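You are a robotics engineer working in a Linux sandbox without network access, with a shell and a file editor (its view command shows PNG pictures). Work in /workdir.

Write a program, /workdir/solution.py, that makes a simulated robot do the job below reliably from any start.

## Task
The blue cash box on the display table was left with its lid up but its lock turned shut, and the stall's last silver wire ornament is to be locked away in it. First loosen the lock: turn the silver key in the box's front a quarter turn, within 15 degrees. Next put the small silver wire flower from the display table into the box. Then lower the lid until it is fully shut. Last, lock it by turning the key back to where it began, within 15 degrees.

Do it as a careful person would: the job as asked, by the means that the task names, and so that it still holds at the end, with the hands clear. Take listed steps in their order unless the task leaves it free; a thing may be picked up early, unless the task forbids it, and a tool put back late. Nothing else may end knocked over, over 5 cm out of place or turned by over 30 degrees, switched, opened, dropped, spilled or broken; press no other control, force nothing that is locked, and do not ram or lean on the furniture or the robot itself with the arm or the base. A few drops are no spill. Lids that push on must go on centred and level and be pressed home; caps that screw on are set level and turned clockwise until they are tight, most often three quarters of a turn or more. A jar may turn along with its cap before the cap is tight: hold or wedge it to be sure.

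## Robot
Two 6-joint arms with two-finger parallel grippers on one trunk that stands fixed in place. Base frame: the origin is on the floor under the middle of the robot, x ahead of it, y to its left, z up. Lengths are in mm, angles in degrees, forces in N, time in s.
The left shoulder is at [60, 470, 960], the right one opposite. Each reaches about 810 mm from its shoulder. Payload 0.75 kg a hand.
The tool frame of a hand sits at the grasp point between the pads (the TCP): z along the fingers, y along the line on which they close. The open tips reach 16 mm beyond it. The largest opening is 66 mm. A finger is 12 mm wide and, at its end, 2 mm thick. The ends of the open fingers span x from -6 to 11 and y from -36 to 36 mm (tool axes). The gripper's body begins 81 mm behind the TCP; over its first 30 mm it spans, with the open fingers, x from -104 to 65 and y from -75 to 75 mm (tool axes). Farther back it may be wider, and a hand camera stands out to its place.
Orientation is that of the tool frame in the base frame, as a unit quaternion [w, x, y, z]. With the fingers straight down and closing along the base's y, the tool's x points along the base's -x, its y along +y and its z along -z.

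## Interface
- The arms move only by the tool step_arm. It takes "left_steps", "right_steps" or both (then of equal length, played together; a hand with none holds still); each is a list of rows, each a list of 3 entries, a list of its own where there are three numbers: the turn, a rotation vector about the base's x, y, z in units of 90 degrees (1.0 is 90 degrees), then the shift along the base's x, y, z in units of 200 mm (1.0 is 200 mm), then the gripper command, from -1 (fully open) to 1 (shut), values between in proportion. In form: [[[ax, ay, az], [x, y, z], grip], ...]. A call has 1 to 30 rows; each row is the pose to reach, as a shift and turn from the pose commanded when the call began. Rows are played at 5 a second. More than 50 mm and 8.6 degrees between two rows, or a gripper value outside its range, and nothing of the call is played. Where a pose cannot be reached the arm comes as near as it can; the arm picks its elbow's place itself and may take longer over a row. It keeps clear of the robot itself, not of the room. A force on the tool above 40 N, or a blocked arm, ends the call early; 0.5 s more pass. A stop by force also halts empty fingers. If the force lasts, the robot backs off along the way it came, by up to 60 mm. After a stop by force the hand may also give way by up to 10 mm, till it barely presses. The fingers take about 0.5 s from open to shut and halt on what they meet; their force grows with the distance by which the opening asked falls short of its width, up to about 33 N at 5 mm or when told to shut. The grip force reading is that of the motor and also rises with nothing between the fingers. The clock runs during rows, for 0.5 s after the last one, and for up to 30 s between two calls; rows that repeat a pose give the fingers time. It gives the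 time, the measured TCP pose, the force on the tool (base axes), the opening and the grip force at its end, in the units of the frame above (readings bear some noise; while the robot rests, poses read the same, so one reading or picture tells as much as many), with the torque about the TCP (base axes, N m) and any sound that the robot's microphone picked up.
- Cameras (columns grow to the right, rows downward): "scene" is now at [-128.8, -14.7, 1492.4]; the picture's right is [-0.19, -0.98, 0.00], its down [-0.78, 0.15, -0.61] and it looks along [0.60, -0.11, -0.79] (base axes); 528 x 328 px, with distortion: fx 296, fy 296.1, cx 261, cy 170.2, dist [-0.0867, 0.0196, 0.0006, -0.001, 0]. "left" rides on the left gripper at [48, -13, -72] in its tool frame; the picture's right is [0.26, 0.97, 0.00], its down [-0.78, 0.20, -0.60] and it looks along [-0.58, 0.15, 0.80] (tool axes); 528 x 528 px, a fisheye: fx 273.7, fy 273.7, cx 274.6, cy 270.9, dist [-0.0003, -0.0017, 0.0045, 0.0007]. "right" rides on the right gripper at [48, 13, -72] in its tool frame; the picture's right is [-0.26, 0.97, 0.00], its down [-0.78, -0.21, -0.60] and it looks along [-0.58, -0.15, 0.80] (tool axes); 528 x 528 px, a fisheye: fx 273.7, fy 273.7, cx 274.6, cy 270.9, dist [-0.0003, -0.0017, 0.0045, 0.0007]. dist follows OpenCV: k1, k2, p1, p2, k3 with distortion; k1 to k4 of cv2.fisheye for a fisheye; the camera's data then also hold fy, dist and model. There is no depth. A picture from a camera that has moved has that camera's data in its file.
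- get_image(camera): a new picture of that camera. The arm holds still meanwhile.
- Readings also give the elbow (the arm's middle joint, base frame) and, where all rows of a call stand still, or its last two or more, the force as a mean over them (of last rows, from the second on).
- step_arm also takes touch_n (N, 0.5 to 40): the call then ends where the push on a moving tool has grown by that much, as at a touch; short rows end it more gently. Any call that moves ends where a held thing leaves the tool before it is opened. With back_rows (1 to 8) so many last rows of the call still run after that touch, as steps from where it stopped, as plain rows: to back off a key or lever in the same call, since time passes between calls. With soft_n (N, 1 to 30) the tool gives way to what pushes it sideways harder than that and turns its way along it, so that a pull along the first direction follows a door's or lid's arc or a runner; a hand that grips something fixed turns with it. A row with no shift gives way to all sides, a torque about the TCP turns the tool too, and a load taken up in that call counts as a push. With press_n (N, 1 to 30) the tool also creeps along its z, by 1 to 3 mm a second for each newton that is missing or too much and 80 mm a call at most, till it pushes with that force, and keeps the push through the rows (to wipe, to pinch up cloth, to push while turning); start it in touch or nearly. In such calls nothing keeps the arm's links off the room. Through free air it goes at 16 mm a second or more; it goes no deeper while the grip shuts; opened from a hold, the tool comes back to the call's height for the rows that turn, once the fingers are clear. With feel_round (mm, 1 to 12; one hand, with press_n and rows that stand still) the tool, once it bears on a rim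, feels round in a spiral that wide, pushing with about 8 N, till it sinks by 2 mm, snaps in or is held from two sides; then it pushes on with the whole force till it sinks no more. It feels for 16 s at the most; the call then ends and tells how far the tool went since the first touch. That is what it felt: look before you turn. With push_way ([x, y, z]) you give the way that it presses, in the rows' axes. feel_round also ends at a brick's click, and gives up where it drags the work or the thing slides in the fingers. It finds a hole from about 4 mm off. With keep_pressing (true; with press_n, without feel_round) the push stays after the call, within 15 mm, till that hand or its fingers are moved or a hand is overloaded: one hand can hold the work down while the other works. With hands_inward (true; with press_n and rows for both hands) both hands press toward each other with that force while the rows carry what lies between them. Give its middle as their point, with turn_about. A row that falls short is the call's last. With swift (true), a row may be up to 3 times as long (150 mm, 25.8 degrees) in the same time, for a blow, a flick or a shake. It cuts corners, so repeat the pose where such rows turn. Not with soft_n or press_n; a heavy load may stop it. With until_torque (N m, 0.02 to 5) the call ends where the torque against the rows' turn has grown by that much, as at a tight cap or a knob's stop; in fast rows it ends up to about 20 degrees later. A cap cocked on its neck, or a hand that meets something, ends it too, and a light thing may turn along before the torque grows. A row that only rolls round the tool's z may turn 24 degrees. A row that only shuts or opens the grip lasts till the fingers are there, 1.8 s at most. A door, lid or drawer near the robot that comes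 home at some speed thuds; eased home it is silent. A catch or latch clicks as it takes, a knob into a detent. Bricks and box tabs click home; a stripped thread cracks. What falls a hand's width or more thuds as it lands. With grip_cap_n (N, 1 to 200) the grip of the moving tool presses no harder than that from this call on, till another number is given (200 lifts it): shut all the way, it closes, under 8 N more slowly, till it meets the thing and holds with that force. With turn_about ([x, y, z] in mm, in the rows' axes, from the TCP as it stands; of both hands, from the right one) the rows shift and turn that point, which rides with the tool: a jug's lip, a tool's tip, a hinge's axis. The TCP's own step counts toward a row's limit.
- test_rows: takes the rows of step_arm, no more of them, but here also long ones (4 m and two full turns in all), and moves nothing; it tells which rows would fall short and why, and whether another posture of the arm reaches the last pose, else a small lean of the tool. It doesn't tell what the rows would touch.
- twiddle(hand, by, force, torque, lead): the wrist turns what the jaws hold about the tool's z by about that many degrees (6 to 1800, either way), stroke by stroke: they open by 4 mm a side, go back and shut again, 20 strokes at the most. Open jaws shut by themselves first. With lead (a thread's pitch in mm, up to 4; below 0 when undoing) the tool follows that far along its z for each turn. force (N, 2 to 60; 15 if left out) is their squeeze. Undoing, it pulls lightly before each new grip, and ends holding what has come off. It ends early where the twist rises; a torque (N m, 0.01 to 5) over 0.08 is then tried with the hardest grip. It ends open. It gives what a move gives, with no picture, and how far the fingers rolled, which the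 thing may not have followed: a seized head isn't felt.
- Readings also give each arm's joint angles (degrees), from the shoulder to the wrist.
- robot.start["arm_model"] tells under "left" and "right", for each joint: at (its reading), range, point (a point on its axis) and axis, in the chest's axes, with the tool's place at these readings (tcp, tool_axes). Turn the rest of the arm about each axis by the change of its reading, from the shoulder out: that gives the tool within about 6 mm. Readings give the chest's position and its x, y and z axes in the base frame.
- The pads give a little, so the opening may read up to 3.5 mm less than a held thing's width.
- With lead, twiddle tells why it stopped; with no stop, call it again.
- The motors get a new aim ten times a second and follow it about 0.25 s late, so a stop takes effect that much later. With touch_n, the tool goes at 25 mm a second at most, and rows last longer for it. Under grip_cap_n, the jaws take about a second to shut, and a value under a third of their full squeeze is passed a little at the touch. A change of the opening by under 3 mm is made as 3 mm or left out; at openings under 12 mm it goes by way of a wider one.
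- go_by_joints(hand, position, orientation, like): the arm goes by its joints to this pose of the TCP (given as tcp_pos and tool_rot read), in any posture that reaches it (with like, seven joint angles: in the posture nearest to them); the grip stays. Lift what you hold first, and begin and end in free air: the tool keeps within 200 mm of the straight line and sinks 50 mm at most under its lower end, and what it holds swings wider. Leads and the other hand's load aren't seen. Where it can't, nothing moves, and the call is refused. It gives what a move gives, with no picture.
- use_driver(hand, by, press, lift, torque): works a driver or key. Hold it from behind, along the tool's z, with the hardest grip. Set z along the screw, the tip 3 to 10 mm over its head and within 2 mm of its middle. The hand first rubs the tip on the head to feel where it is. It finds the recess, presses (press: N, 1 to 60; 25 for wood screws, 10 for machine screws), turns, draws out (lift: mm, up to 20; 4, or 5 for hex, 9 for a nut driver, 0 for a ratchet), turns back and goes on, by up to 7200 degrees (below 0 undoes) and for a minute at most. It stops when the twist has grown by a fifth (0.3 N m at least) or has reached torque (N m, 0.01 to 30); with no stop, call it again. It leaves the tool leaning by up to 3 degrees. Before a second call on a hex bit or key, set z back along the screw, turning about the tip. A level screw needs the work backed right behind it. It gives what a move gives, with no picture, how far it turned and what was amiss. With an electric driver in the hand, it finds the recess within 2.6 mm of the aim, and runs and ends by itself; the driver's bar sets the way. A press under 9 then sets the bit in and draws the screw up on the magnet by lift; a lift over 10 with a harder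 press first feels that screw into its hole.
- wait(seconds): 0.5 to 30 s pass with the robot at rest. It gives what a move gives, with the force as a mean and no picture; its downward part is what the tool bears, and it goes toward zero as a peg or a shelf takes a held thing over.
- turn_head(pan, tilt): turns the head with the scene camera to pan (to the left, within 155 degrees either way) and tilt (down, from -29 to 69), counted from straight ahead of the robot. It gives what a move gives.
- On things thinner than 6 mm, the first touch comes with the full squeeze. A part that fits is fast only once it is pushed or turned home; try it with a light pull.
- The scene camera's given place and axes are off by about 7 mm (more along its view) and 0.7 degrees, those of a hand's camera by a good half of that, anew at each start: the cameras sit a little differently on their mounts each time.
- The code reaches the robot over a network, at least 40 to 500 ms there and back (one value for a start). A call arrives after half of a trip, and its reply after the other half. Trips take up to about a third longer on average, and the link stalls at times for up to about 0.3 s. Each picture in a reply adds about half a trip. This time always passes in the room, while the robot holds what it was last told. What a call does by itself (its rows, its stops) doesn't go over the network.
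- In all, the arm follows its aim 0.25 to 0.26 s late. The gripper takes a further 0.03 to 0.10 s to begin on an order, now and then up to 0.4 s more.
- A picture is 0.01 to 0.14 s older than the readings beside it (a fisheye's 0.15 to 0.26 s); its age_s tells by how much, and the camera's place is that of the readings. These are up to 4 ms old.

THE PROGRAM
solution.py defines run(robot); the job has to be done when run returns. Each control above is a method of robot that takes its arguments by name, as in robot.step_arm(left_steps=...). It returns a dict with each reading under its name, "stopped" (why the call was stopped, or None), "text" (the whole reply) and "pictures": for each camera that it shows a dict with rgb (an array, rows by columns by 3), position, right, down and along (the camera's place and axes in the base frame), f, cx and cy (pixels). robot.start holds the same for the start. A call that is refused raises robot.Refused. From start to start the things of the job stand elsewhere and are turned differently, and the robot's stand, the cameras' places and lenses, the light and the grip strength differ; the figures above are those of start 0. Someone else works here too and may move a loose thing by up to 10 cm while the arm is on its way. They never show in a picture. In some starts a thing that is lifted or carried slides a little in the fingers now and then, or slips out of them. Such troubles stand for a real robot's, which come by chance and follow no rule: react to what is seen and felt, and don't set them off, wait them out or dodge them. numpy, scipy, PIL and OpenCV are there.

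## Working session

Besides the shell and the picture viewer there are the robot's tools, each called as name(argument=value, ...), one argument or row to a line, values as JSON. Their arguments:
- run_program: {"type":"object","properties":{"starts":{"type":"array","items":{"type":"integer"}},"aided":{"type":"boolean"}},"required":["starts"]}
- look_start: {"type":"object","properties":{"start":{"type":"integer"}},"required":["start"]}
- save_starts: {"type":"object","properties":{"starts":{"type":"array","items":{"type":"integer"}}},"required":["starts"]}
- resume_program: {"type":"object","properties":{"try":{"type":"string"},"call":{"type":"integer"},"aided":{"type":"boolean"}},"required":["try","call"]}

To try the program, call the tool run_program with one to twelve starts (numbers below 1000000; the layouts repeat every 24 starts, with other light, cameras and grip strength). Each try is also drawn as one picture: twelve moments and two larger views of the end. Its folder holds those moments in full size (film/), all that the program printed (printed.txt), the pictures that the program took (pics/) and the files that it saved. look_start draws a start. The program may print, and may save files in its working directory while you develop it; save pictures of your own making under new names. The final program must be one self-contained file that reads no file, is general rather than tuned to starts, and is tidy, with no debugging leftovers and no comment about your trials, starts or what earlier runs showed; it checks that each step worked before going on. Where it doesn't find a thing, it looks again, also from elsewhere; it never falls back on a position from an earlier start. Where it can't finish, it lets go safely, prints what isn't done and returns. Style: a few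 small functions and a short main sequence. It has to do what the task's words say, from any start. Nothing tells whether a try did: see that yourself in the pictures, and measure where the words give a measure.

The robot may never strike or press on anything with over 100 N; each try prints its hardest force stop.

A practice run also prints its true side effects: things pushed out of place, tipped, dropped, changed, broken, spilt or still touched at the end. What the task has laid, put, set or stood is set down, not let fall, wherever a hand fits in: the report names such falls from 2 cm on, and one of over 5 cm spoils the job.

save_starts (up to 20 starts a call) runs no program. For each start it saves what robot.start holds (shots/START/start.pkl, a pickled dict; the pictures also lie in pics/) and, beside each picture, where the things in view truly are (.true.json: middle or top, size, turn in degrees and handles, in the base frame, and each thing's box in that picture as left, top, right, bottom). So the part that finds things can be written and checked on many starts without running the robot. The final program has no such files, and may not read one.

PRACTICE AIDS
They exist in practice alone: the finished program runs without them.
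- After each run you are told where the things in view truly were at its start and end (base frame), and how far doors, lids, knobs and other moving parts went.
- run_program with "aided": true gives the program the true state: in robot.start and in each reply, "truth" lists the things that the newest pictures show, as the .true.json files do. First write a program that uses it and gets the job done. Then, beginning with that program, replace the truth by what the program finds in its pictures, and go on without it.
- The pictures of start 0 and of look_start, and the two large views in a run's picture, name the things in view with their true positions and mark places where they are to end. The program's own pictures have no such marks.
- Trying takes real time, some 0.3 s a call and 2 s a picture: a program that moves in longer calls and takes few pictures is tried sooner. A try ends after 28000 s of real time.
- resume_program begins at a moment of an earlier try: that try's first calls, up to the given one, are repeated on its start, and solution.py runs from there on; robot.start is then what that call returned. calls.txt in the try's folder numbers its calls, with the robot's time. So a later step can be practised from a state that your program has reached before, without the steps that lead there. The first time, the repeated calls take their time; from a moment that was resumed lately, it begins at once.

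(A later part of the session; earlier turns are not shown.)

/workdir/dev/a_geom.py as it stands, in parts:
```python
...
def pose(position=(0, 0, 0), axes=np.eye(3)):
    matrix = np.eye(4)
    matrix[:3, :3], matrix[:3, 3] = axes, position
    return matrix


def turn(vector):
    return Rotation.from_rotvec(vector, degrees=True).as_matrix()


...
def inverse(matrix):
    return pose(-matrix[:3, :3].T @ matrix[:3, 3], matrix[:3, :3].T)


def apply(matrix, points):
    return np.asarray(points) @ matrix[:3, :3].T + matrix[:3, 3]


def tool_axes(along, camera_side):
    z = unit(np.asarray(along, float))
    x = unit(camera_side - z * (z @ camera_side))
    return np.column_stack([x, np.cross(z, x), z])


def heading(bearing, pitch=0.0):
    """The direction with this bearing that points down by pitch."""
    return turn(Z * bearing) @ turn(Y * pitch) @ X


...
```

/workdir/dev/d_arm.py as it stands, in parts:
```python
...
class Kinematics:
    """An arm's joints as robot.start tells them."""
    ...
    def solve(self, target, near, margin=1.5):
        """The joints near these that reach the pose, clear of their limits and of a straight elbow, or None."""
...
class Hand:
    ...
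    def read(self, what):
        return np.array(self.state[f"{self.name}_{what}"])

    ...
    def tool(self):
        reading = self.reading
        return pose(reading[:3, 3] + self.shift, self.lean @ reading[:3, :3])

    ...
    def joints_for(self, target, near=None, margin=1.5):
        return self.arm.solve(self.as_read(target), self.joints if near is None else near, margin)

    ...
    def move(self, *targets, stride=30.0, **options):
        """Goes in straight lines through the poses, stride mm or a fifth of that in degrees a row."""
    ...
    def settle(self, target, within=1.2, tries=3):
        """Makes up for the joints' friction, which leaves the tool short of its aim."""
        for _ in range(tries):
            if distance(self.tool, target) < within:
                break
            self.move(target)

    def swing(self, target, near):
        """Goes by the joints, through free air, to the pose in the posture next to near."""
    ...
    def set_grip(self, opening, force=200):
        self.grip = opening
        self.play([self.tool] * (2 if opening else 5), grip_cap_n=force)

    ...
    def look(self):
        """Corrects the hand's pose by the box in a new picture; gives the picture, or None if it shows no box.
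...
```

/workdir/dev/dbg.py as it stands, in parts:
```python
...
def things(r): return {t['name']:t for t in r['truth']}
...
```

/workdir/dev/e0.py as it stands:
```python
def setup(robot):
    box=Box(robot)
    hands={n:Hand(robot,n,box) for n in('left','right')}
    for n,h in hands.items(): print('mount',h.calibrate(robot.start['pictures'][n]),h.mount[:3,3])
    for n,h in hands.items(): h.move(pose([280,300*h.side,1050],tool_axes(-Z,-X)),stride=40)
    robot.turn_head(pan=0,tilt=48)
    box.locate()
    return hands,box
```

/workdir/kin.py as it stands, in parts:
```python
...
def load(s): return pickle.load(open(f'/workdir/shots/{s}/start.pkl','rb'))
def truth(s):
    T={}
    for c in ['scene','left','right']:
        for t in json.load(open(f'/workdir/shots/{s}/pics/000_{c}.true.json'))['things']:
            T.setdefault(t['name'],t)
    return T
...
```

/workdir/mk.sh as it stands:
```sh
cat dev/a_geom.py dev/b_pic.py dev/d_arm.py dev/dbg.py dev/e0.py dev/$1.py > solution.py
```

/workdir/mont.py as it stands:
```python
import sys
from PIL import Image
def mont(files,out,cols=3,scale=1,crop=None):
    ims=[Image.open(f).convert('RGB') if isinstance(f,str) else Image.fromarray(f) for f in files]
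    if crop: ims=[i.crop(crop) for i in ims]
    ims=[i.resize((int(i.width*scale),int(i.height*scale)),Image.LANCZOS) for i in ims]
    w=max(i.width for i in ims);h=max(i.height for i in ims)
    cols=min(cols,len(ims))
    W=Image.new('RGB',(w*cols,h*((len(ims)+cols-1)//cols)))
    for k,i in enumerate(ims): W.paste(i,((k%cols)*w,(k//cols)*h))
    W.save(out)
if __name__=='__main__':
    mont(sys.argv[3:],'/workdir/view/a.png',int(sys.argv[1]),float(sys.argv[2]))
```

```bash
cd /workdir && cat > t12.py <<'E'
from kin import *
for s in range(24):
    T=truth(s)
    f=T.get('wire flower');b=T['cash box']
    o=[(k,v['centre'],v.get('size')) for k,v in T.items() if 'cash' not in k and 'wire' not in k and np.linalg.norm(np.array(v['centre'][:2])-f['centre'][:2])<230]
    c,si=np.cos(np.radians(b['yaw']+90)),np.sin(np.radians(b['yaw']+90))
    d=np.array(f['centre'][:2])-b['centre'][:2]
    print(s,'box',b['centre'][:2],b['yaw']+90,'fl',f['centre'][:2],f['yaw'],'rel',round(c*d[0]+si*d[1]),round(-si*d[0]+c*d[1]),o)
E
python3 t12.py; python3 -c "
from kin import *
s=load(2);print(s['arm_model']['right']);print(s.keys())"
```

```text
0 box [591.0, 58.0] 30.0 fl [524.0, -147.0] 106.0 rel -161 -144 [('potted pink roses', [538.0, -300.0, 814.0], [88.0, 69.0, 148.0])]
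1 box [569.0, 124.0] 10.0 fl [526.0, -170.0] 5.0 rel -93 -282 [('potted pink roses', [538.0, -250.0, 814.0], [88.0, 69.0, 148.0])]
2 box [586.0, 95.0] 20.0 fl [587.0, -133.0] 22.0 rel -77 -215 [('potted pink roses', [538.0, -250.0, 814.0], [88.0, 69.0, 148.0])]
3 box [582.0, 60.0] 24.0 fl [533.0, -164.0] 12.0 rel -136 -185 []
4 box [582.0, 74.0] 10.0 fl [554.0, -190.0] -104.0 rel -73 -255 []
5 box [586.0, 145.0] 20.0 fl [620.0, -60.0] 110.0 rel -38 -204 [('potted pink roses', [538.0, -200.0, 814.0], [88.0, 69.0, 148.0])]
6 box [578.0, 87.0] 15.0 fl [594.0, -158.0] 78.0 rel -48 -241 [('potted pink roses', [538.0, -250.0, 814.0], [88.0, 69.0, 148.0])]
7 box [586.0, 95.0] 20.0 fl [588.0, -95.0] 151.0 rel -63 -179 []
8 box [586.0, 95.0] 20.0 fl [569.0, -119.0] 74.0 rel -89 -195 [('potted pink roses', [538.0, -250.0, 814.0], [88.0, 69.0, 148.0])]
9 box [593.0, 103.0] 18.0 fl [559.0, -94.0] 92.0 rel -93 -177 [('potted pink roses', [538.0, -250.0, 814.0], [88.0, 69.0, 148.0])]
10 box [586.0, 95.0] 20.0 fl [524.0, -152.0] -94.0 rel -143 -211 [('potted pink roses', [538.0, -250.0, 814.0], [88.0, 69.0, 148.0])]
11 box [586.0, 95.0] 20.0 fl [527.0, -146.0] -79.0 rel -138 -206 [('potted pink roses', [538.0, -250.0, 814.0], [88.0, 69.0, 148.0])]
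12 box [593.0, 110.0] 34.0 fl [527.0, -147.0] 132.0 rel -198 -176 [('potted pink roses', [538.0, -250.0, 814.0], [88.0, 69.0, 148.0])]
13 box [586.0, 145.0] 20.0 fl [557.0, -111.0] 89.0 rel -115 -231 [('potted pink roses', [538.0, -200.0, 814.0], [88.0, 69.0, 148.0])]
14 box [586.0, 95.0] 20.0 fl [564.0, -121.0] 132.0 rel -95 -195 [('potted pink roses', [538.0, -250.0, 814.0], [88.0, 69.0, 148.0])]
15 box [586.0, 95.0] 20.0 fl [542.0, -121.0] 11.0 rel -115 -188 [('potted pink roses', [538.0, -250.0, 814.0], [88.0, 69.0, 148.0])]
16 box [568.0, 147.0] 12.0 fl [530.0, -74.0] -66.0 rel -83 -208 [('potted pink roses', [538.0, -250.0, 814.0], [88.0, 69.0, 148.0])]
17 box [586.0, 95.0] 20.0 fl [528.0, -153.0] 118.0 rel -139 -213 [('potted pink roses', [538.0, -250.0, 814.0], [88.0, 69.0, 148.0])]
18 box [586.0, 95.0] 20.0 fl [597.0, -115.0] 16.0 rel -61 -201 [('potted pink roses', [538.0, -250.0, 814.0], [88.0, 69.0, 148.0])]
19 box [582.0, 155.0] 24.0 fl [569.0, -99.0] 92.0 rel -115 -227 [('potted pink roses', [538.0, -200.0, 814.0], [88.0, 69.0, 148.0])]
20 box [586.0, 128.0] 30.0 fl [539.0, -134.0] 61.0 rel -172 -203 [('potted pink roses', [538.0, -250.0, 814.0], [88.0, 69.0, 148.0])]
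21 box [574.0, 109.0] 14.0 fl [552.0, -86.0] -30.0 rel -69 -184 [('potted pink roses', [538.0, -200.0, 814.0], [88.0, 69.0, 148.0])]
22 box [586.0, 145.0] 20.0 fl [592.0, -64.0] -63.0 rel -66 -198 [('potted pink roses', [538.0, -200.0, 814.0], [88.0, 69.0, 148.0])]
23 box [641.0, 97.0] 33.0 fl [609.0, -102.0] -111.0 rel -135 -149 []
{'at': [60.73, 19.18, 0.0, 61.63, 0.01, 100.01, 60.59], 'range': [[-175.0, 175.0], [-104.0, 70.0], [0.0, 0.0], [2.0, 178.0], [-175.0, 175.0], [-105.0, 126.0], [-175.0, 175.0]], 'point': [[60.0, -470.0, -48.1], [60.0, -470.0, 0.0], [60.0, -470.0, 0.0], [135.7, -335.0, 263.8], [232.2, -162.8, 295.8], [280.5, -76.6, 311.7], [279.7, -77.9, 207.0]], 'axis': [[0.0, 0.0, 1.0], [-0.8723, 0.4889, 0.0], [0.0, 0.0, 0.0], [-0.8723, 0.4889, 0.0], [0.4826, 0.8611, 0.1598], [-0.8723, 0.4889, 0.0001], [-0.007, -0.0123, -0.9999]], 'slides': [False, False, False, False, False, False, False], 'tcp': [279.1, -79.1, 112.0], 'tool_axes': [[-1.0, -0.0017, 0.0062], [-0.0018, 0.9999, -0.0122], [-0.0062, -0.0123, -0.9999]]}
dict_keys(['stopped', 'text', 'time', 'left_tcp_pos', 'left_tool_rot', 'left_force', 'left_moment', 'left_gripper_width', 'left_grasp_force', 'left_joint angles', 'left_elbow', 'right_tcp_pos', 'right_tool_rot', 'right_force', 'right_moment', 'right_gripper_width', 'right_grasp_force', 'right_joint angles', 'right_elbow', 'chest position', 'chest axes', 'head pan, tilt', 'pictures', 'arm_model'])
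```

```bash
cd /workdir && cat > dev/e5.py <<'E'
def run(robot):
    hands,box=setup(robot)
    h=hands['right']
    T=things(robot.get_image(camera='scene'))
    def flower():
        T=things(robot.get_image(camera='scene'))
        if 'wire flower' not in T: T={**T,**things(robot.get_image(camera='right'))}
        b=T['cash box'];B=pose([b['centre'][0],b['centre'][1],740],turn(Z*(b['yaw']+90)))@pose(3*X)
        f=T['wire flower']
        print('  FL',f['centre'],f['yaw'],f['tilt'],f['foot_top_z'],'tcp-fl',apply(B@inverse(box.pose),h.tool[:3,3])-f['centre'])
        return apply(box.pose@inverse(B),[f['centre'][0],f['centre'][1],740]),f['yaw']
    def ax(b,p): return tool_axes(heading(b,p),Z)
    h.swing(pose([470,-130,940],ax(10,55)),[50,10,80,-40,60,-130])
    h.look()
    p,yaw=flower()
    b=-25
    def gp(back,z=28): return pose(p+z*Z,ax(b,50))@pose(-back*Z)
    print(h.joints_for(gp(0)))
    h.move(gp(90));h.settle(gp(90));h.look()
    p,yaw=flower()
    h.move(gp(50));h.settle(gp(50));h.look()
    p,yaw=flower()
    h.move(gp(0),stride=15);h.settle(gp(0));h.look();flower()
    h.set_grip(0,12);h.look();flower()
    h.move(pose(60*Z)@h.tool);h.look();flower()
    h.move(pose(-58*Z)@h.tool,stride=10);h.look();flower()
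    h.set_grip(66);h.look();flower()
    h.move(gp(90));h.look();flower()
E
sh mk.sh e5; python3 - <<'E'
exec(open('/workdir/dev/a_geom.py').read());exec(open('/workdir/dev/b_pic.py').read());exec(open('/workdir/dev/d_arm.py').read())
from kin import load
np.set_printoptions(precision=0,suppress=True)
K=Kinematics(load(2),'right')
for near in ([50,10,80,-40,60,-130],[50,10,80,-40,60,130],[50,10,80,40,60,-130]):
  for p,b,pi in (([470,-130,940],10,55),([526,-170,768],-25,50),([620,-60,768],-25,50),([594,-158,768],-35,50),([594,-158,768],0,50),([594,-158,768],30,50)):
    print(p,b,K.solve(pose(p,tool_axes(heading(b,pi),Z)),near))
E
```

```text
[470, -130, 940] 10 [  47.   20.   93.  -31.   42. -124.]
[526, -170, 768] -25 [ 45.  49.  80. -53.  49. -74.]
[620, -60, 768] -25 None
[594, -158, 768] -35 [ 42.  65.  46. -44.  65. -85.]
[594, -158, 768] 0 [  38.   51.   75.  -52.   30. -102.]
[594, -158, 768] 30 None
[470, -130, 940] 10 None
[526, -170, 768] -25 None
[620, -60, 768] -25 None
[594, -158, 768] -35 None
[594, -158, 768] 0 None
[594, -158, 768] 30 None
[470, -130, 940] 10 [  47.   20.   93.  -31.   42. -124.]
[526, -170, 768] -25 [ 45.  49.  80. -53.  49. -74.]
[620, -60, 768] -25 None
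[594, -158, 768] -35 [ 42.  65.  46. -44.  65. -85.]
[594, -158, 768] 0 [  38.   51.   75.  -52.   30. -102.]
[594, -158, 768] 30 None
```

run_program(
  starts=[1,8,17],
  aided=true,
)

```text
start 1: the program ran to its end; ended at 45 s after 50 calls; force stops 0; side effects: none; picture: runs/009_start1/film.png
truly, at the start (base frame, mm): cash box key middle [481.0, 111.0, 774.0], turned to 0.0 degrees (shut 0.0, open 90.0); wire flower middle [526.0, -170.0, 762.0], turned 5.0 degrees; cash box middle [569.0, 124.0, 768.0], turned -80.0 degrees; cash box lid middle [696.0, 145.0, 874.0], turned to 105.0 degrees (shut 0.0, open 105.0); potted pink roses middle [538.0, -250.0, 814.0], turned -90.0 degrees
truly, at the end (base frame, mm): cash box key middle [481.0, 111.0, 774.0], turned to 0.0 degrees (shut 0.0, open 90.0); wire flower middle [519.0, -169.0, 762.0], turned -26.0 degrees; cash box middle [569.0, 124.0, 768.0], turned -80.0 degrees; cash box lid middle [696.0, 145.0, 874.0], turned to 105.0 degrees (shut 0.0, open 105.0); potted pink roses middle [538.0, -250.0, 814.0], turned -90.0 degrees; blue card pack middle [657.0, -220.0, 787.0], turned -98.0 degrees; blue card pack middle [675.0, -222.0, 787.0], turned -98.0 degrees; right acrylic card tray middle [675.0, -222.0, 785.0], turned -98.0 degrees; blue card pack middle [692.0, -225.0, 787.0], turned -98.0 degrees; contact card bundle middle [562.0, -389.0, 773.0], turned -104.0 degrees; business card stand middle [562.0, -389.0, 760.0], turned -104.0 degrees; picture sign middle [614.0, -402.0, 826.0], turned -104.0 degrees; ribbed blue vase middle [800.0, -256.0, 863.0], turned -90.0 degrees; black loop flower middle [564.0, -513.0, 836.0], turned -89.0 degrees; potted scarlet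 roses middle [585.0, 409.0, 813.0], turned -90.0 degrees; white dahlia bouquet middle [788.0, -236.0, 988.0], turned -90.0 degrees
truly, parts that move: cash box key turns from 0 (shut) to 90 (open) degrees: 0 at the start, 0 to 0 on the way, 0 at the end; cash box lid turns from 0 (shut) to 105 (open) degrees: 105 at the start, 105 to 105 on the way, 105 at the end
6. -76.] w 66.1 0.0 F [-22.  -9.  18.] M [-1.   0.5 -0.8]  
  [24.6] r step_arm  box-rel [ -94.9 -279.5   30.1] q [ 42.  50.  80. -46.  46. -76.] w 66.1 0.1 F [-21. -13.  16.] M [-0.3  0.2 -0.2]  
  [25.4] r step_arm  box-rel [ -94.2 -279.3   30.1] q [ 42.  50.  79. -45.  46. -76.] w 66.1 0.1 F [-12.  -6.  12.] M [-0.1  0.   0.1]  
  photo 4
    fit [-1.4  1.2  1.9 -1.7 -0.8 -0.5] 14 0.93
  locate True (array([577. , 109.5, 740. ]), np.float64(9.9))
    fit [-1.3  1.3  2.1 -1.5 -0.6 -0.5] 15 1.0
  FL [526.0, -170.0, 762.0] 5.0 0 [740.0, 784.0] tcp-fl [0.7 3.  8.1]
  [33.1] r step_arm {'grip_cap_n': 12} box-rel [ -91.9 -287.    29.5] q [ 42.  50.  79. -46.  46. -76.] w 2.3 12.0 F [-9. -7. 11.] M [-0.3 -0.  -0.1]  
  photo 5
    fit [-0.9  1.2  1.9 -1.6 -0.7 -0.4] 21 1.0
  locate True (array([577. , 109.3, 740. ]), np.float64(9.9))
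    fit [-0.9  1.2  2.  -1.6 -0.6 -0.4] 21 1.0
  FL [523.0, -168.0, 764.0] -25.0 6 [739.0, 789.0] tcp-fl [ 8.2 -5.9  5.5]
  [35.4] r step_arm  box-rel [ -96.  -288.4   62.5] q [ 42.  46.  79. -41.  50. -82.] w 2.3 11.9 F [14. 12. -9.] M [ 0.2 -0.1  0.2]  
  photo 6
    fit [-1.4  4.5  7.1 -1.1 -2.6 -1. ] 21 0.88
  locate True (array([577. , 109.3, 740. ]), np.float64(9.8))
    fit [-0.7  6.  11.2 -0.1 -4.1 -1. ] 22 0.92
  FL [519.0, -171.0, 797.0] -25.0 8 [771.0, 824.0] tcp-fl [ 9.4 -5.2  5.5]
  [38.4] r step_arm  box-rel [ -93.3 -288.1   29.6] q [ 42.  50.  79. -45.  46. -76.] w 2.3 12.6 F [-12. -10.  11.] M [-0.2  0.2 -0.2]  
  photo 7
    fit [-1.1  1.1  1.8 -1.7 -0.8 -0.4] 20 0.95
  locate True (array([577.1, 109.5, 740. ]), np.float64(9.9))
    fit [-1.1  1.1  1.8 -1.7 -0.8 -0.4] 20 0.95
  FL [521.0, -169.0, 764.0] -25.0 6 [739.0, 789.0] tcp-fl [ 8.2 -6.5  5.6]
  [41.2] r step_arm {'grip_cap_n': 200} box-rel [ -93.1 -281.2   30. ] q [ 42.  50.  79. -45.  46. -76.] w 65.5 0.1 F [-10.  -6.  10.] M [-0.3 -0.1  0. ]  
  photo 8
    fit [-1.6  0.3  0.1 -2.2 -2.1 -0.3] 13 0.93
  locate True (array([576.9, 109.5, 740. ]), np.float64(9.9))
    fit [-1.5  0.4  0.3 -2.1 -1.9 -0.3] 13 0.93
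  FL [519.0, -169.0, 762.0] -26.0 0 [740.0, 784.0] tcp-fl [10.1  0.5  8. ]
  [43.9] r step_arm  box-rel [-146.1 -257.5   73.7] q [ 48.  41.  86. -42.  52. -75.] w 66.1 0.1 F [12. 13. -8.] M [ 0.2 -0.1  0.2]  
  photo 9
    fit [-0.5  7.2 10.6  1.  -2.9 -0.6] 29 0.91
  locate True (array([577.1, 109.2, 740. ]), np.float64(9.8))
    fit [-0.4  7.6 11.4  1.1 -3.1 -0.5] 28 0.88
  FL [519.0, -169.0, 762.0] -26.0 0 [740.0, 784.0] tcp-fl [-45.7  14.6  51.7]

start 8: the program ran to its end; ended at 42 s after 49 calls; force stops 0; side effects: wire flower was let fall 3 cm into its place; picture: runs/009_start8/film.png
truly, at the start (base frame, mm): cash box key middle [502.0, 67.0, 774.0], turned to 0.0 degrees (shut 0.0, open 90.0); wire flower middle [569.0, -119.0, 762.0], turned 74.0 degrees; cash box middle [586.0, 95.0, 768.0], turned -70.0 degrees; cash box lid middle [707.0, 139.0, 874.0], turned to 105.0 degrees (shut 0.0, open 105.0); potted pink roses middle [538.0, -250.0, 814.0], turned -90.0 degrees
truly, at the end (base frame, mm): cash box key middle [502.0, 67.0, 774.0], turned to 0.0 degrees (shut 0.0, open 90.0); wire flower middle [580.0, -176.0, 762.0], turned 81.0 degrees; cash box middle [586.0, 95.0, 768.0], turned -70.0 degrees; cash box lid middle [707.0, 139.0, 874.0], turned to 105.0 degrees (shut 0.0, open 105.0); potted pink roses middle [540.0, -267.0, 814.0], turned -104.0 degrees; blue card pack middle [657.0, -220.0, 787.0], turned -98.0 degrees; blue card pack middle [675.0, -222.0, 787.0], turned -98.0 degrees; right acrylic card tray middle [675.0, -222.0, 785.0], turned -98.0 degrees; blue card pack middle [692.0, -225.0, 787.0], turned -98.0 degrees; contact card bundle middle [562.0, -389.0, 773.0], turned -104.0 degrees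; business card stand middle [562.0, -389.0, 760.0], turned -104.0 degrees; picture sign middle [614.0, -402.0, 826.0], turned -104.0 degrees; ribbed blue vase middle [800.0, -256.0, 863.0], turned -90.0 degrees; black loop flower middle [564.0, -513.0, 836.0], turned -89.0 degrees; black pen middle [752.0, -425.0, 745.0], turned -72.0 degrees; white dahlia bouquet middle [788.0, -236.0, 988.0], turned -90.0 degrees
truly, parts that move: cash box key turns from 0 (shut) to 90 (open) degrees: 0 at the start, 0 to 0 on the way, 0 at the end; cash box lid turns from 0 (shut) to 105 (open) degrees: 105 at the start, 105 to 105 on the way, 105 at the end
p_arm  box-rel [-113.1 -266.2   18.8] q [ 41.  55.  69. -50.  52. -81.] w 66.0 0.0 F [ 12.  10. -10.] M [0.2 0.1 0.1]  
  [25.0] r step_arm  box-rel [-110.7 -261.5   27.2] q [ 41.  54.  69. -50.  52. -80.] w 66.0 0.0 F [11.  8. -9.] M [0.  0.1 0. ]  
  [25.8] r step_arm  box-rel [-111.1 -257.2   28.4] q [ 42.  54.  69. -50.  52. -80.] w 66.0 0.0 F [ 11.  10. -10.] M [-0.2  0.  -0.2]  
  photo 4
    fit [0. 0. 0. 0. 0. 0.] 0 0.0
  locate True (array([599. ,  92.8, 740. ]), np.float64(20.2))
    fit [0. 0. 0. 0. 0. 0.] 0 0.0
  FL [572.0, -183.0, 762.0] 78.0 0 [740.0, 784.0] tcp-fl [ 0.4 -0.2  6.4]
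  [30.1] r step_arm {'grip_cap_n': 12} box-rel [-110.7 -255.6   29.5] q [ 42.  54.  69. -50.  52. -80.] w 46.1 9.5 F [10. 10. -3.] M [-0.2  0.1 -0.3]  
  photo 5
    fit [0. 0. 0. 0. 0. 0.] 0 0.0
  locate True (array([599.1,  92.8, 740. ]), np.float64(20.2))
    fit [0. 0. 0. 0. 0. 0.] 0 0.0
  FL [573.0, -183.0, 763.0] 80.0 1 [741.0, 786.0] tcp-fl [-0.8  1.1  6.5]
  [32.4] r step_arm  box-rel [-109.5 -254.5   85.4] q [ 42.  48.  69. -47.  56. -86.] w 46.1 10.0 F [ 1. -1. -9.] M [ 0.1 -0.2  0.2]  
  photo 6
    fit [-3.8 -3.3 -5.8 -2.4 -0.8  0.1] 21 0.88
  locate True (array([599. ,  92.8, 740. ]), np.float64(20.2))
    fit [-3.7 -3.1 -5.5 -2.3 -0.8  0. ] 21 0.88
  FL [574.0, -181.0, 820.0] 81.0 1 [797.0, 842.0] tcp-fl [-0.9  0.4  5.4]
  [35.5] r step_arm  box-rel [-103.  -252.1   58.3] q [ 42.  51.  69. -50.  52. -81.] w 46.1 9.3 F [-1. -1.  5.] M [-0.2  0.2 -0.2]  
  photo 7
    fit [-0.7  0.9  1.2 -0.4 -1.  -0.2] 19 1.0
  locate True (array([599. ,  92.7, 740. ]), np.float64(20.1))
    fit [-0.9  0.3  0.1 -0.8 -1.1 -0.1] 19 1.0
  FL [579.0, -177.0, 790.0] 80.0 3 [766.0, 814.0] tcp-fl [-0.5  1.   8.3]
  [38.0] r step_arm {'grip_cap_n': 200} box-rel [-103.6 -252.1   55.5] q [ 42.  51.  69. -50.  52. -81.] w 66.0 0.0 F [-11. -10.   4.] M [-0.  -0.1  0.1]  
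  photo 8
    fit [-3.1 -4.  -6.6 -3.  -0.3  0. ] 18 1.0
  locate True (array([599.1,  92.8, 740. ]), np.float64(20.2))
    fit [-2.7 -3.3 -5.6 -2.7 -0.2 -0.1] 18 1.0
  FL [580.0, -176.0, 762.0] 81.0 0 [740.0, 784.0] tcp-fl [-2.7 -0.4 33.5]
  [40.9] r step_arm  box-rel [-154.4 -217.7   77. ] q [ 47.  45.  77. -48.  58. -80.] w 66.0 0.1 F [10.  8. -7.] M [ 0.3 -0.1  0.2]  
  photo 9
    fit [-1.9 -0.1 -0.2 -0.5 -1.1 -0.5] 32 0.97
  locate True (array([599. ,  92.9, 740. ]), np.float64(20.3))
    fit [-1.7  0.2  0.1 -0.3 -1.2 -0.5] 32 0.97
  FL [580.0, -176.0, 762.0] 81.0 0 [740.0, 784.0] tcp-fl [-62.2  14.8  55. ]

start 17: the program ran to its end; ended at 59 s after 47 calls; force stops 0; side effects: none; picture: runs/009_start17/film.png
truly, at the start (base frame, mm): cash box key middle [502.0, 67.0, 774.0], turned to 0.0 degrees (shut 0.0, open 90.0); wire flower middle [528.0, -153.0, 762.0], turned 118.0 degrees; cash box middle [586.0, 95.0, 768.0], turned -70.0 degrees; cash box lid middle [707.0, 139.0, 874.0], turned to 105.0 degrees (shut 0.0, open 105.0); potted pink roses middle [538.0, -250.0, 814.0], turned -90.0 degrees
truly, at the end (base frame, mm): cash box key middle [502.0, 67.0, 774.0], turned to 0.0 degrees (shut 0.0, open 90.0); wire flower middle [527.0, -154.0, 762.0], turned 158.0 degrees; cash box middle [586.0, 95.0, 768.0], turned -70.0 degrees; cash box lid middle [707.0, 139.0, 874.0], turned to 105.0 degrees (shut 0.0, open 105.0); potted pink roses middle [538.0, -250.0, 814.0], turned -90.0 degrees; blue card pack middle [657.0, -220.0, 787.0], turned -98.0 degrees; blue card pack middle [675.0, -222.0, 787.0], turned -98.0 degrees; right acrylic card tray middle [675.0, -222.0, 785.0], turned -98.0 degrees; blue card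 pack middle [692.0, -225.0, 787.0], turned -98.0 degrees; contact card bundle middle [561.0, -389.0, 773.0], turned -104.0 degrees; business card stand middle [561.0, -389.0, 760.0], turned -104.0 degrees; picture sign middle [614.0, -402.0, 826.0], turned -104.0 degrees; ribbed blue vase middle [800.0, -256.0, 863.0], turned -90.0 degrees; black loop flower middle [563.0, -513.0, 836.0], turned -89.0 degrees; white dahlia bouquet middle [788.0, -236.0, 988.0], turned -90.0 degrees; potted scarlet roses middle [585.0, 409.0, 813.0], turned -90.0 degrees
truly, parts that move: cash box key turns from 0 (shut) to 90 (open) degrees: 0 at the start, 0 to 0 on the way, 0 at the end; cash box lid turns from 0 (shut) to 105 (open) degrees: 105 at the start, 105 to 105 on the way, 105 at the end
.  77. -53.  51. -78.] w 66.1 0.0 F [-12. -12.   5.] M [ 0.3 -0.1  0.3]  
  [30.9] r step_arm  box-rel [-140.6 -213.1   27.6] q [ 46.  51.  76. -53.  51. -78.] w 66.1 0.0 F [-1. -2.  3.] M [ 0.3 -0.   0.2]  
  [32.1] r step_arm  box-rel [-142.5 -214.8   26.9] q [ 46.  51.  76. -53.  52. -78.] w 66.1 0.0 F [-6. -7.  2.] M [ 0.3 -0.1  0.3]  
  photo 4
    fit [ 0.5 -0.1 -0.1  0.7  0.7 -0.1] 23 0.88
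  locate True (array([575.2,  96.2, 740. ]), np.float64(19.7))
    fit [0.6 0.4 0.5 1.  0.3 0. ] 22 0.85
  FL [528.0, -153.0, 762.0] 118.0 0 [740.0, 784.0] tcp-fl [ 0.4 -1.5  4.9]
  [38.7] r step_arm {'grip_cap_n': 12} box-rel [-142.5 -215.    26.6] q [ 46.  51.  76. -53.  52. -78.] w 9.1 12.2 F [-1. -2.  3.] M [0.3 0.  0.1]  
  photo 5
    fit [ 0.1 -1.5 -2.1 -0.2  2.  -0.5] 26 0.96
  locate True (array([574.7,  96.1, 740. ]), np.float64(19.7))
    fit [-0.  -1.8 -2.6 -0.5  2.6 -0.7] 26 0.96
  FL [527.0, -155.0, 762.0] 158.0 1 [740.0, 785.0] tcp-fl [1.8 0.5 4.6]
  [42.7] r step_arm  box-rel [-144.  -215.3   66.8] q [ 47.  47.  76. -49.  56. -84.] w 9.1 11.9 F [ 7.  6. -9.] M [ 0.3 -0.1  0.3]  
  photo 6
    fit [ 0.6 -0.4 -0.5  0.4  1.3 -0.2] 36 1.0
  locate True (array([575.5,  96.7, 740. ]), np.float64(19.6))
    fit [ 0.6 -0.6 -0.8  0.4  1.3 -0.1] 36 1.0
  FL [525.0, -156.0, 803.0] 158.0 1 [781.0, 826.0] tcp-fl [ 1.7 -0.2  3.8]
  [47.6] r step_arm  box-rel [-143.2 -215.6   29.9] q [ 46.  51.  76. -52.  52. -78.] w 9.1 11.8 F [-11. -10.   6.] M [-0.3  0.1 -0.3]  
  photo 7
    fit [ 0.5 -0.5 -1.   0.6  1.1 -0.2] 25 0.93
  locate True (array([575.3,  96.2, 740. ]), np.float64(19.7))
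    fit [ 0.5 -0.4 -0.7  0.6  1.2 -0.2] 25 0.93
  FL [527.0, -155.0, 766.0] 158.0 1 [743.0, 788.0] tcp-fl [0.8 0.1 3.9]
  [52.5] r step_arm {'grip_cap_n': 200} box-rel [-142.9 -214.3   29.5] q [ 46.  51.  76. -52.  52. -78.] w 66.1 0.1 F [-4. -4.  0.] M [ 0.1 -0.1  0.1]  
  photo 8
    fit [ 0.4 -0.1 -0.2  0.7  0.9 -0.2] 23 0.88
  locate True (array([575. ,  96.3, 740. ]), np.float64(19.7))
    fit [ 0.3 -0.2 -0.3  0.7  0.9 -0.2] 23 0.88
  FL [527.0, -154.0, 762.0] 158.0 0 [740.0, 784.0] tcp-fl [ 1.2 -0.3  7.5]
  [56.7] r step_arm  box-rel [-182.5 -172.7   79.7] q [ 53.  43.  82. -49.  58. -78.] w 66.1 0.0 F [11. 12. -8.] M [ 0.3 -0.1  0.4]  
  photo 9
    fit [-4.5  0.8  1.2  1.3  1.4  0.9] 47 0.9
  locate True (array([574.5,  96. , 740. ]), np.float64(19.6))
    fit [-3.6  2.1 -0.4  1.2  1.1  0.8] 47 0.9
  FL [527.0, -154.0, 762.0] 158.0 0 [740.0, 784.0] tcp-fl [-49.8  25.5  57.7]
```

```bash
cd /workdir && cat runs/009_start8/printed.txt | cut -c1-200 | head -40; cat > t13.py <<'E'
import pickle,glob,sys
from mont import mont
d=sys.argv[1];ns=[int(x) for x in sys.argv[2].split(',')]
fs=[pickle.load(open(glob.glob(f'{d}/h{n:02d}_*.pkl')[0],'rb'))['pic']['rgb'] for n in ns]
mont(fs,sys.argv[3] if len(sys.argv)>3 else 'view/a.png',3,1)
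E
python3 t13.py runs/009_start1 1,2,3,4,5,6; python3 t13.py runs/009_start8 1,2,3,4,5,6 view/b.png
```

```text
mount True [ 47.3 -11.7 -69.2]
mount True [ 42.7   9.8 -71.1]
  [2.2] l step_arm  box-rel [ 280.9  298.6 1051.6] q [ 38. -15. 107.   0.  88.  38.] w 66.0 0.1 F [10. -8.  7.] M [0.3 0.3 0. ]  
  [4.0] r step_arm  box-rel [ 279.9 -298.4 1051.3] q [ 38. -15. 107.   0.  88.  38.] w 66.0 0.1 F [10.  8.  5.] M [-0.2  0.2 -0. ]  
  locate True (array([598.9,  92.7, 740. ]), np.float64(20.2))
  [10.1] r go_by_joints  box-rel [-201.5 -168.2  193.1] q [  47.   21.   93.  -30.   43. -124.] w 66.0 0.1 F [ -9. -11.   0.] M [-0.2  0.2 -0.2]  
  photo 1
    fit [ 8.4  8.4  8.   1.5 -0.3 -2.1] 130 0.89
  FL [569.0, -119.0, 762.0] 74.0 0 [740.0, 784.0] tcp-fl [-99.4 -18.4 169.2]
[ 46.5  63.2  50.3 -44.8  62.  -85.6]
  [12.6] r step_arm  box-rel [-132.3 -153.4   95.9] q [ 52.  53.  58. -44.  68. -84.] w 66.0 0.2 F [-12. -16.   3.] M [0.2 0.1 0.2]  
  [13.4] r step_arm  box-rel [-132.8 -152.3   95.2] q [ 52.  53.  58. -44.  68. -84.] w 66.0 0.1 F [-5. -5.  3.] M [-0.2 -0.  -0.1]  
  [14.2] r step_arm  box-rel [-133.7 -152.9   90.5] q [ 52.  53.  58. -44.  68. -83.] w 66.0 0.0 F [ 2.  4. -0.] M [-0.2 -0.1  0. ]  
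  [15.0] r step_arm  box-rel [-134.3 -154.9   90.1] q [ 52.  53.  58. -43.  68. -84.] w 66.0 0.1 F [ 0.  2. -4.] M [ 0.2 -0.2  0.2]  
  photo 2
    fit [-2.2 -1.7  1.3 -0.8 -1.6 -0.8] 45 0.92
  locate True (array([599.3,  93.4, 740. ]), np.float64(20.1))
    fit [-0.8 -2.2 -0.2 -1.  -1.9 -1. ] 45 0.92
  FL [569.0, -119.0, 762.0] 74.0 0 [740.0, 784.0] tcp-fl [-53.6  22.8  68.1]
  [17.5] r step_arm  box-rel [-115.8 -172.4   81.1] q [ 50.  55.  57. -44.  65. -84.] w 66.0 0.1 F [-14. -17.   4.] M [-0.2  0.2 -0.3]  
  [18.3] r step_arm  box-rel [-113.6 -172.6   66.1] q [ 50.  57.  55. -44.  65. -84.] w 66.0 0.0 F [-15. -17.   5.] M [ 0.1  0.1 -0.1]  
  [19.1] r step_arm  box-rel [-113.3 -172.9   66.2] q [ 50.  57.  55. -44.  65. -84.] w 66.0 0.1 F [4. 6. 3.] M [-0.2  0.2 -0.2]  
  [19.9] r step_arm  box-rel [-114.5 -173.2   64.7] q [ 50.  57.  56. -44.  65. -84.] w 66.0 0.0 F [4. 5. 3.] M [-0.1 -0.1 -0. ]  
  photo 3
    fit [-17.4  -5.4  13.1   1.5   1.2   3. ] 40 0.91
  locate True (array([599.4,  93.3, 740. ]), np.float64(20.1))
    fit [-17.4  -5.4  12.7   1.4   1.2   3. ] 42 0.95
  FL [572.0, -183.0, 762.0] 78.0 0 [740.0, 784.0] tcp-fl [-31.4  77.2  42.7]
  [23.2] r step_arm  box-rel [-117.2 -246.1   16.1] q [ 43.  55.  69. -49.  52. -81.] w 66.0 0.1 F [13. 17. -6.] M [-0.2  0.2 -0.2]  
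  [24.1] r step_arm  box-rel [-113.1 -266.2   18.8] q [ 41.  55.  69. -50.  52. -81.] w 66.0 0.0 F [ 12.  10. -10.] M [0.2 0.1 0.1]  
  [25.0] r step_arm  box-rel [-110.7 -261.5   27.2] q [ 41.  54.  69. -50.  52. -80.] w 66.0 0.0 F [11.  8. -9.] M [0.  0.1 0. ]  
  [25.8] r step_arm  box-rel [-111.1 -257.2   28.4] q [ 42.  54.  69. -50.  52. -80.] w 66.0 0.0 F [ 11.  10. -10.] M [-0.2  0.  -0.2]  
  photo 4
    fit [0. 0. 0. 0. 0. 0.] 0 0.0
  locate True (array([599. ,  92.8, 740. ]), np.float64(20.2))
    fit [0. 0. 0. 0. 0. 0.] 0 0.0
  FL [572.0, -183.0, 762.0] 78.0 0 [740.0, 784.0] tcp-fl [ 0.4 -0.2  6.4]
  [30.1] r step_arm {'grip_cap_n': 12} box-rel [-110.7 -255.6   29.5] q [ 42.  54.  69. -50.  52. -80.] w 46.1 9.5 F [10. 10. -3.] M [-0.2  0.1 -0.3]  
  photo 5
    fit [0. 0. 0. 0. 0. 0.] 0 0.0
```

View /workdir/view/a.png

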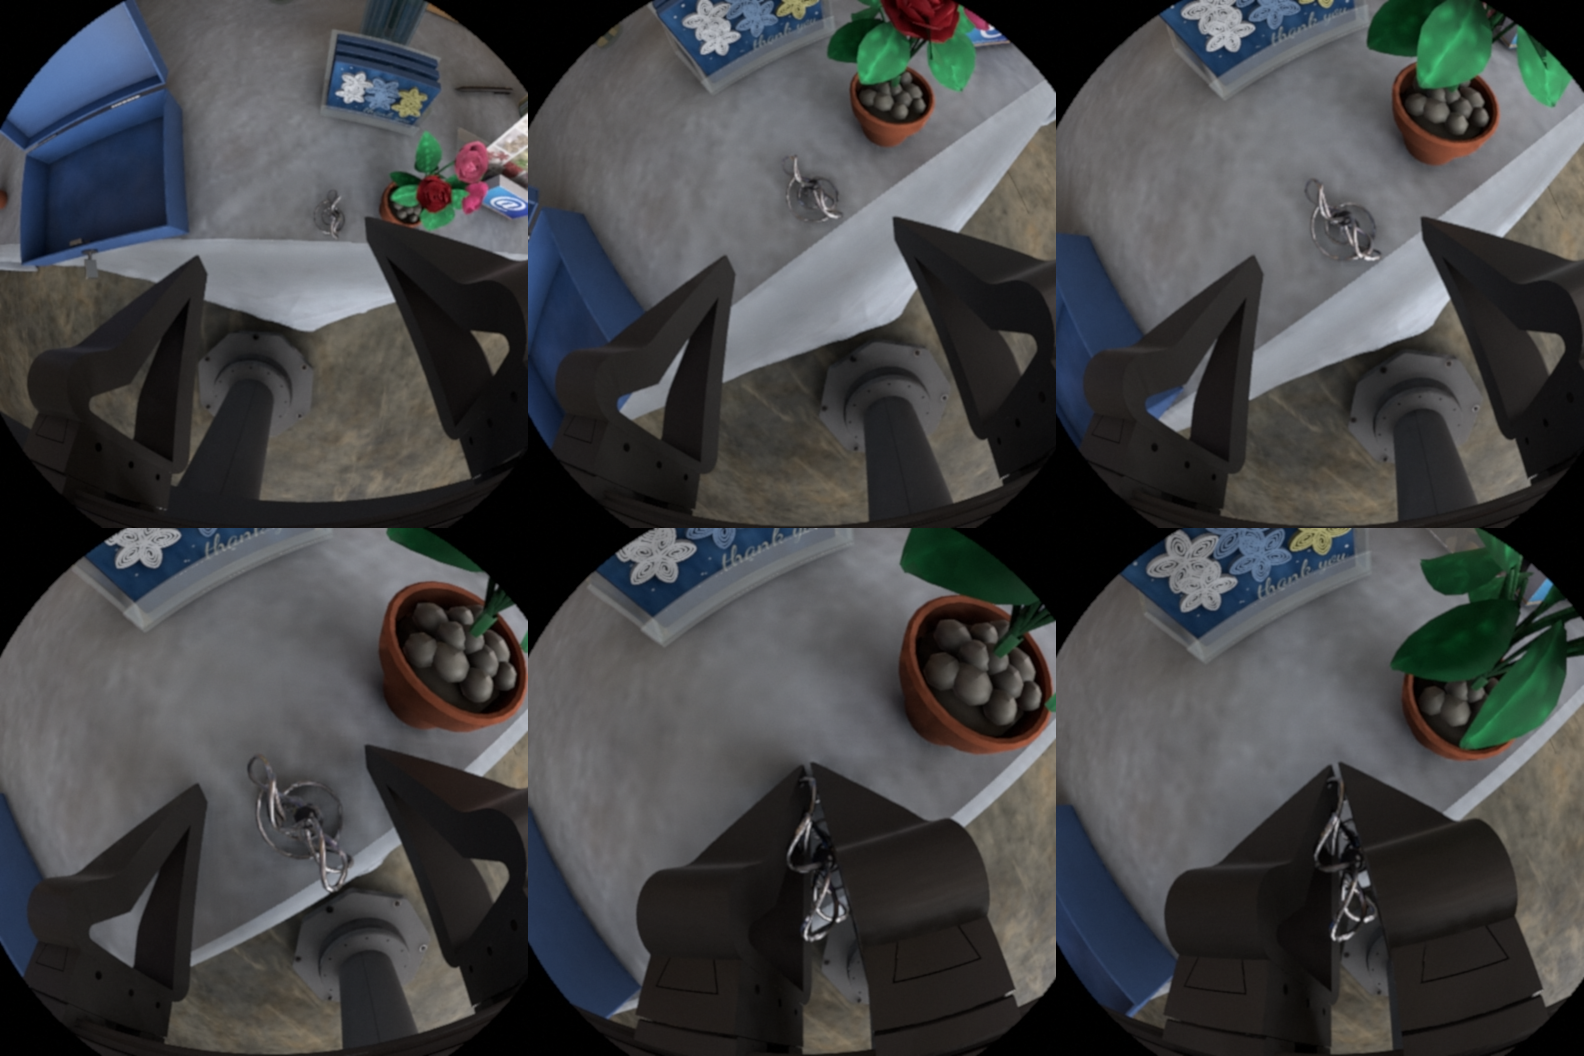

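View /workdir/view/b.png

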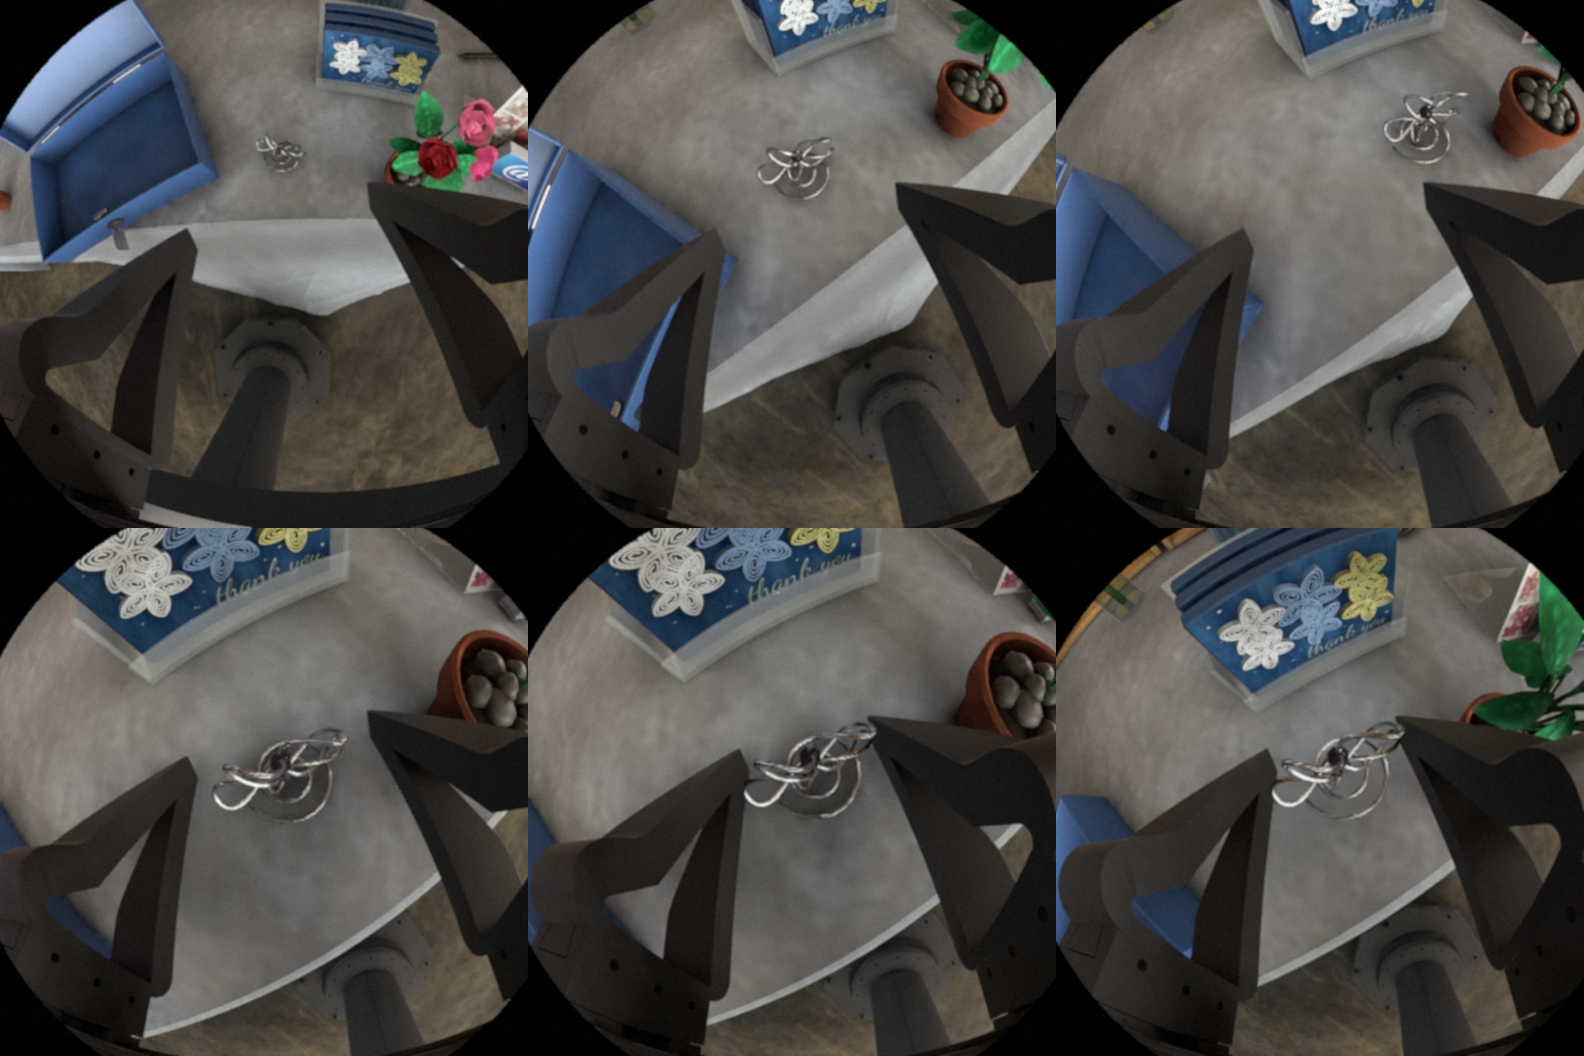

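```bash
cd /workdir && cut -c1-260 runs/009_start8/calls.txt | tail -36; cat runs/009_start17/printed.txt | grep step_arm| cut -c1-170
```

```text
14 15.4 s get_image
15 16.4 s get_image
16 17.5 s step_arm
17 18.3 s step_arm
18 19.1 s step_arm
19 19.9 s step_arm
20 20.0 s get_image
21 20.3 s get_image
22 21.2 s get_image
23 23.2 s step_arm
24 24.1 s step_arm
25 25.0 s step_arm
26 25.8 s step_arm
27 25.9 s get_image
28 26.1 s get_image
29 27.0 s get_image
30 30.1 s step_arm
31 30.2 s get_image
32 30.4 s get_image
33 31.3 s get_image
34 32.4 s step_arm
35 32.5 s get_image
36 32.7 s get_image
37 33.6 s get_image
38 35.5 s step_arm
39 35.6 s get_image
40 35.8 s get_image
41 36.7 s get_image
42 38.0 s step_arm
43 38.1 s get_image
44 38.3 s get_image
45 39.4 s get_image
46 40.9 s step_arm
47 41.0 s get_image
48 41.2 s get_image
49 42.1 s get_image
  [2.4] l step_arm  box-rel [ 280.7  299.  1054.4] q [ 38. -15. 107.   0.  88.  37.] w 66.1 0.0 F [ 9. -9.  6.] M [0.2 0.3 0. ]  
  [4.5] r step_arm  box-rel [ 280.1 -299.8 1052. ] q [ 38. -15. 108.   0.  88.  38.] w 66.1 0.0 F [8. 6. 5.] M [-0.3  0.3 -0. ]  
  [15.7] r step_arm  box-rel [-183.4 -171.6   96.3] q [ 53.  41.  82. -49.  59. -78.] w 66.1 0.1 F [ -8. -12.   3.] M [0.3 0.1 0.2]  
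  [16.8] r step_arm  box-rel [-183.9 -171.    95.7] q [ 53.  41.  82. -49.  59. -78.] w 66.1 0.0 F [-2. -4.  2.] M [-0.3 -0.  -0.1]  
  [17.9] r step_arm  box-rel [-184.6 -172.9   94.3] q [ 53.  41.  82. -48.  59. -78.] w 66.1 0.0 F [-8. -9.  2.] M [-0.3 -0.1 -0.1]  
  [19.0] r step_arm  box-rel [-183.3 -173.3   94.1] q [ 53.  41.  82. -48.  58. -79.] w 66.1 0.1 F [-2. -1. -1.] M [-0.3  0.  -0.3]  
  [23.2] r step_arm  box-rel [-165.8 -189.6   73.9] q [ 50.  44.  81. -50.  55. -78.] w 66.1 0.1 F [ -9. -11.   4.] M [-0.3  0.1 -0.3]  
  [24.3] r step_arm  box-rel [-164.4 -190.7   66.3] q [ 50.  45.  81. -51.  54. -77.] w 66.1 0.0 F [-9. -8.  5.] M [-0.3  0.1 -0.3]  
  [28.6] r step_arm  box-rel [-144.7 -213.    28.6] q [ 47.  51.  78. -53.  51. -78.] w 66.1 0.0 F [-12. -10.   6.] M [-0.3  0.1 -0.4]  
  [29.8] r step_arm  box-rel [-141.2 -213.1   27.8] q [ 46.  51.  77. -53.  51. -78.] w 66.1 0.0 F [-12. -12.   5.] M [ 0.3 -0.1  0.3]  
  [30.9] r step_arm  box-rel [-140.6 -213.1   27.6] q [ 46.  51.  76. -53.  51. -78.] w 66.1 0.0 F [-1. -2.  3.] M [ 0.3 -0.   0.2]  
  [32.1] r step_arm  box-rel [-142.5 -214.8   26.9] q [ 46.  51.  76. -53.  52. -78.] w 66.1 0.0 F [-6. -7.  2.] M [ 0.3 -0.1  0.3]  
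  [38.7] r step_arm {'grip_cap_n': 12} box-rel [-142.5 -215.    26.6] q [ 46.  51.  76. -53.  52. -78.] w 9.1 12.2 F [-1. -2.  3.] M [0.3 0.  0.1]  
  [42.7] r step_arm  box-rel [-144.  -215.3   66.8] q [ 47.  47.  76. -49.  56. -84.] w 9.1 11.9 F [ 7.  6. -9.] M [ 0.3 -0.1  0.3]  
  [47.6] r step_arm  box-rel [-143.2 -215.6   29.9] q [ 46.  51.  76. -52.  52. -78.] w 9.1 11.8 F [-11. -10.   6.] M [-0.3  0.1 -0.3]  
  [52.5] r step_arm {'grip_cap_n': 200} box-rel [-142.9 -214.3   29.5] q [ 46.  51.  76. -52.  52. -78.] w 66.1 0.1 F [-4. -4.  0.] M [ 0.1 -0.1  0.1]  
  [56.7] r step_arm  box-rel [-182.5 -172.7   79.7] q [ 53.  43.  82. -49.  58. -78.] w 66.1 0.0 F [11. 12. -8.] M [ 0.3 -0.1  0.4]  
```

```bash
cd /workdir && cat > dev/e6.py <<'E'
def run(robot):
    hands,box=setup(robot)
    h=hands['right']
    def ax(b,p): return tool_axes(heading(b,p),Z)
    P=pose([520,-120,900],ax(-15,50))
    h.swing(P,[50,10,80,-40,60,-130])
    cmd=P[:3,3].copy()
    def rep(tag,r):
        print(f"{tag:22s} t={r['time']:.1f} cmd",cmd,'err',np.array(r['right_tcp_pos'])-cmd,'F',np.array(r['right_force']).round(),r['stopped'] or '')
    def w(n=3):
        for i in range(n): rep('wait',robot.wait(seconds=0.5))
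    def mv(d,n,hold=0,**k):
        d=np.array(d,float);cmd[:]+=d
        rep(f'move {d} {n}+{hold}',robot.step_arm(right_steps=[[[0,0,0],(d*min(i+1,n)/n/200).tolist(),-1] for i in range(n+hold)],**k))
    w(4)
    mv([0,0,60],2);w(5)
    mv([0,0,-60],2);w(5)
    mv([0,0,60],2);mv([0,0,-60],6);w(5)
    mv([0,0,60],6,5);mv([0,0,-60],6,5);w(2)
    mv([0,0,0],1);mv([0,0,0],5)
    mv([30,0,0],3);mv([0,0,0],1);mv([0,0,0],1);mv([0,0,0],1)
    mv([-30,30,0],3);w(4)
    mv([0,-3,0],1);w(2)
    mv([0,-3,0],1);w(2)
    mv([0,0,-3],1);w(2)
    mv([0,0,-3],1);w(2)
    mv([0,0,3],1);w(2)
    mv([0,0,-40],4,touch_n=10);w(2)
E
sh mk.sh e6
```

```text
(no output)
```

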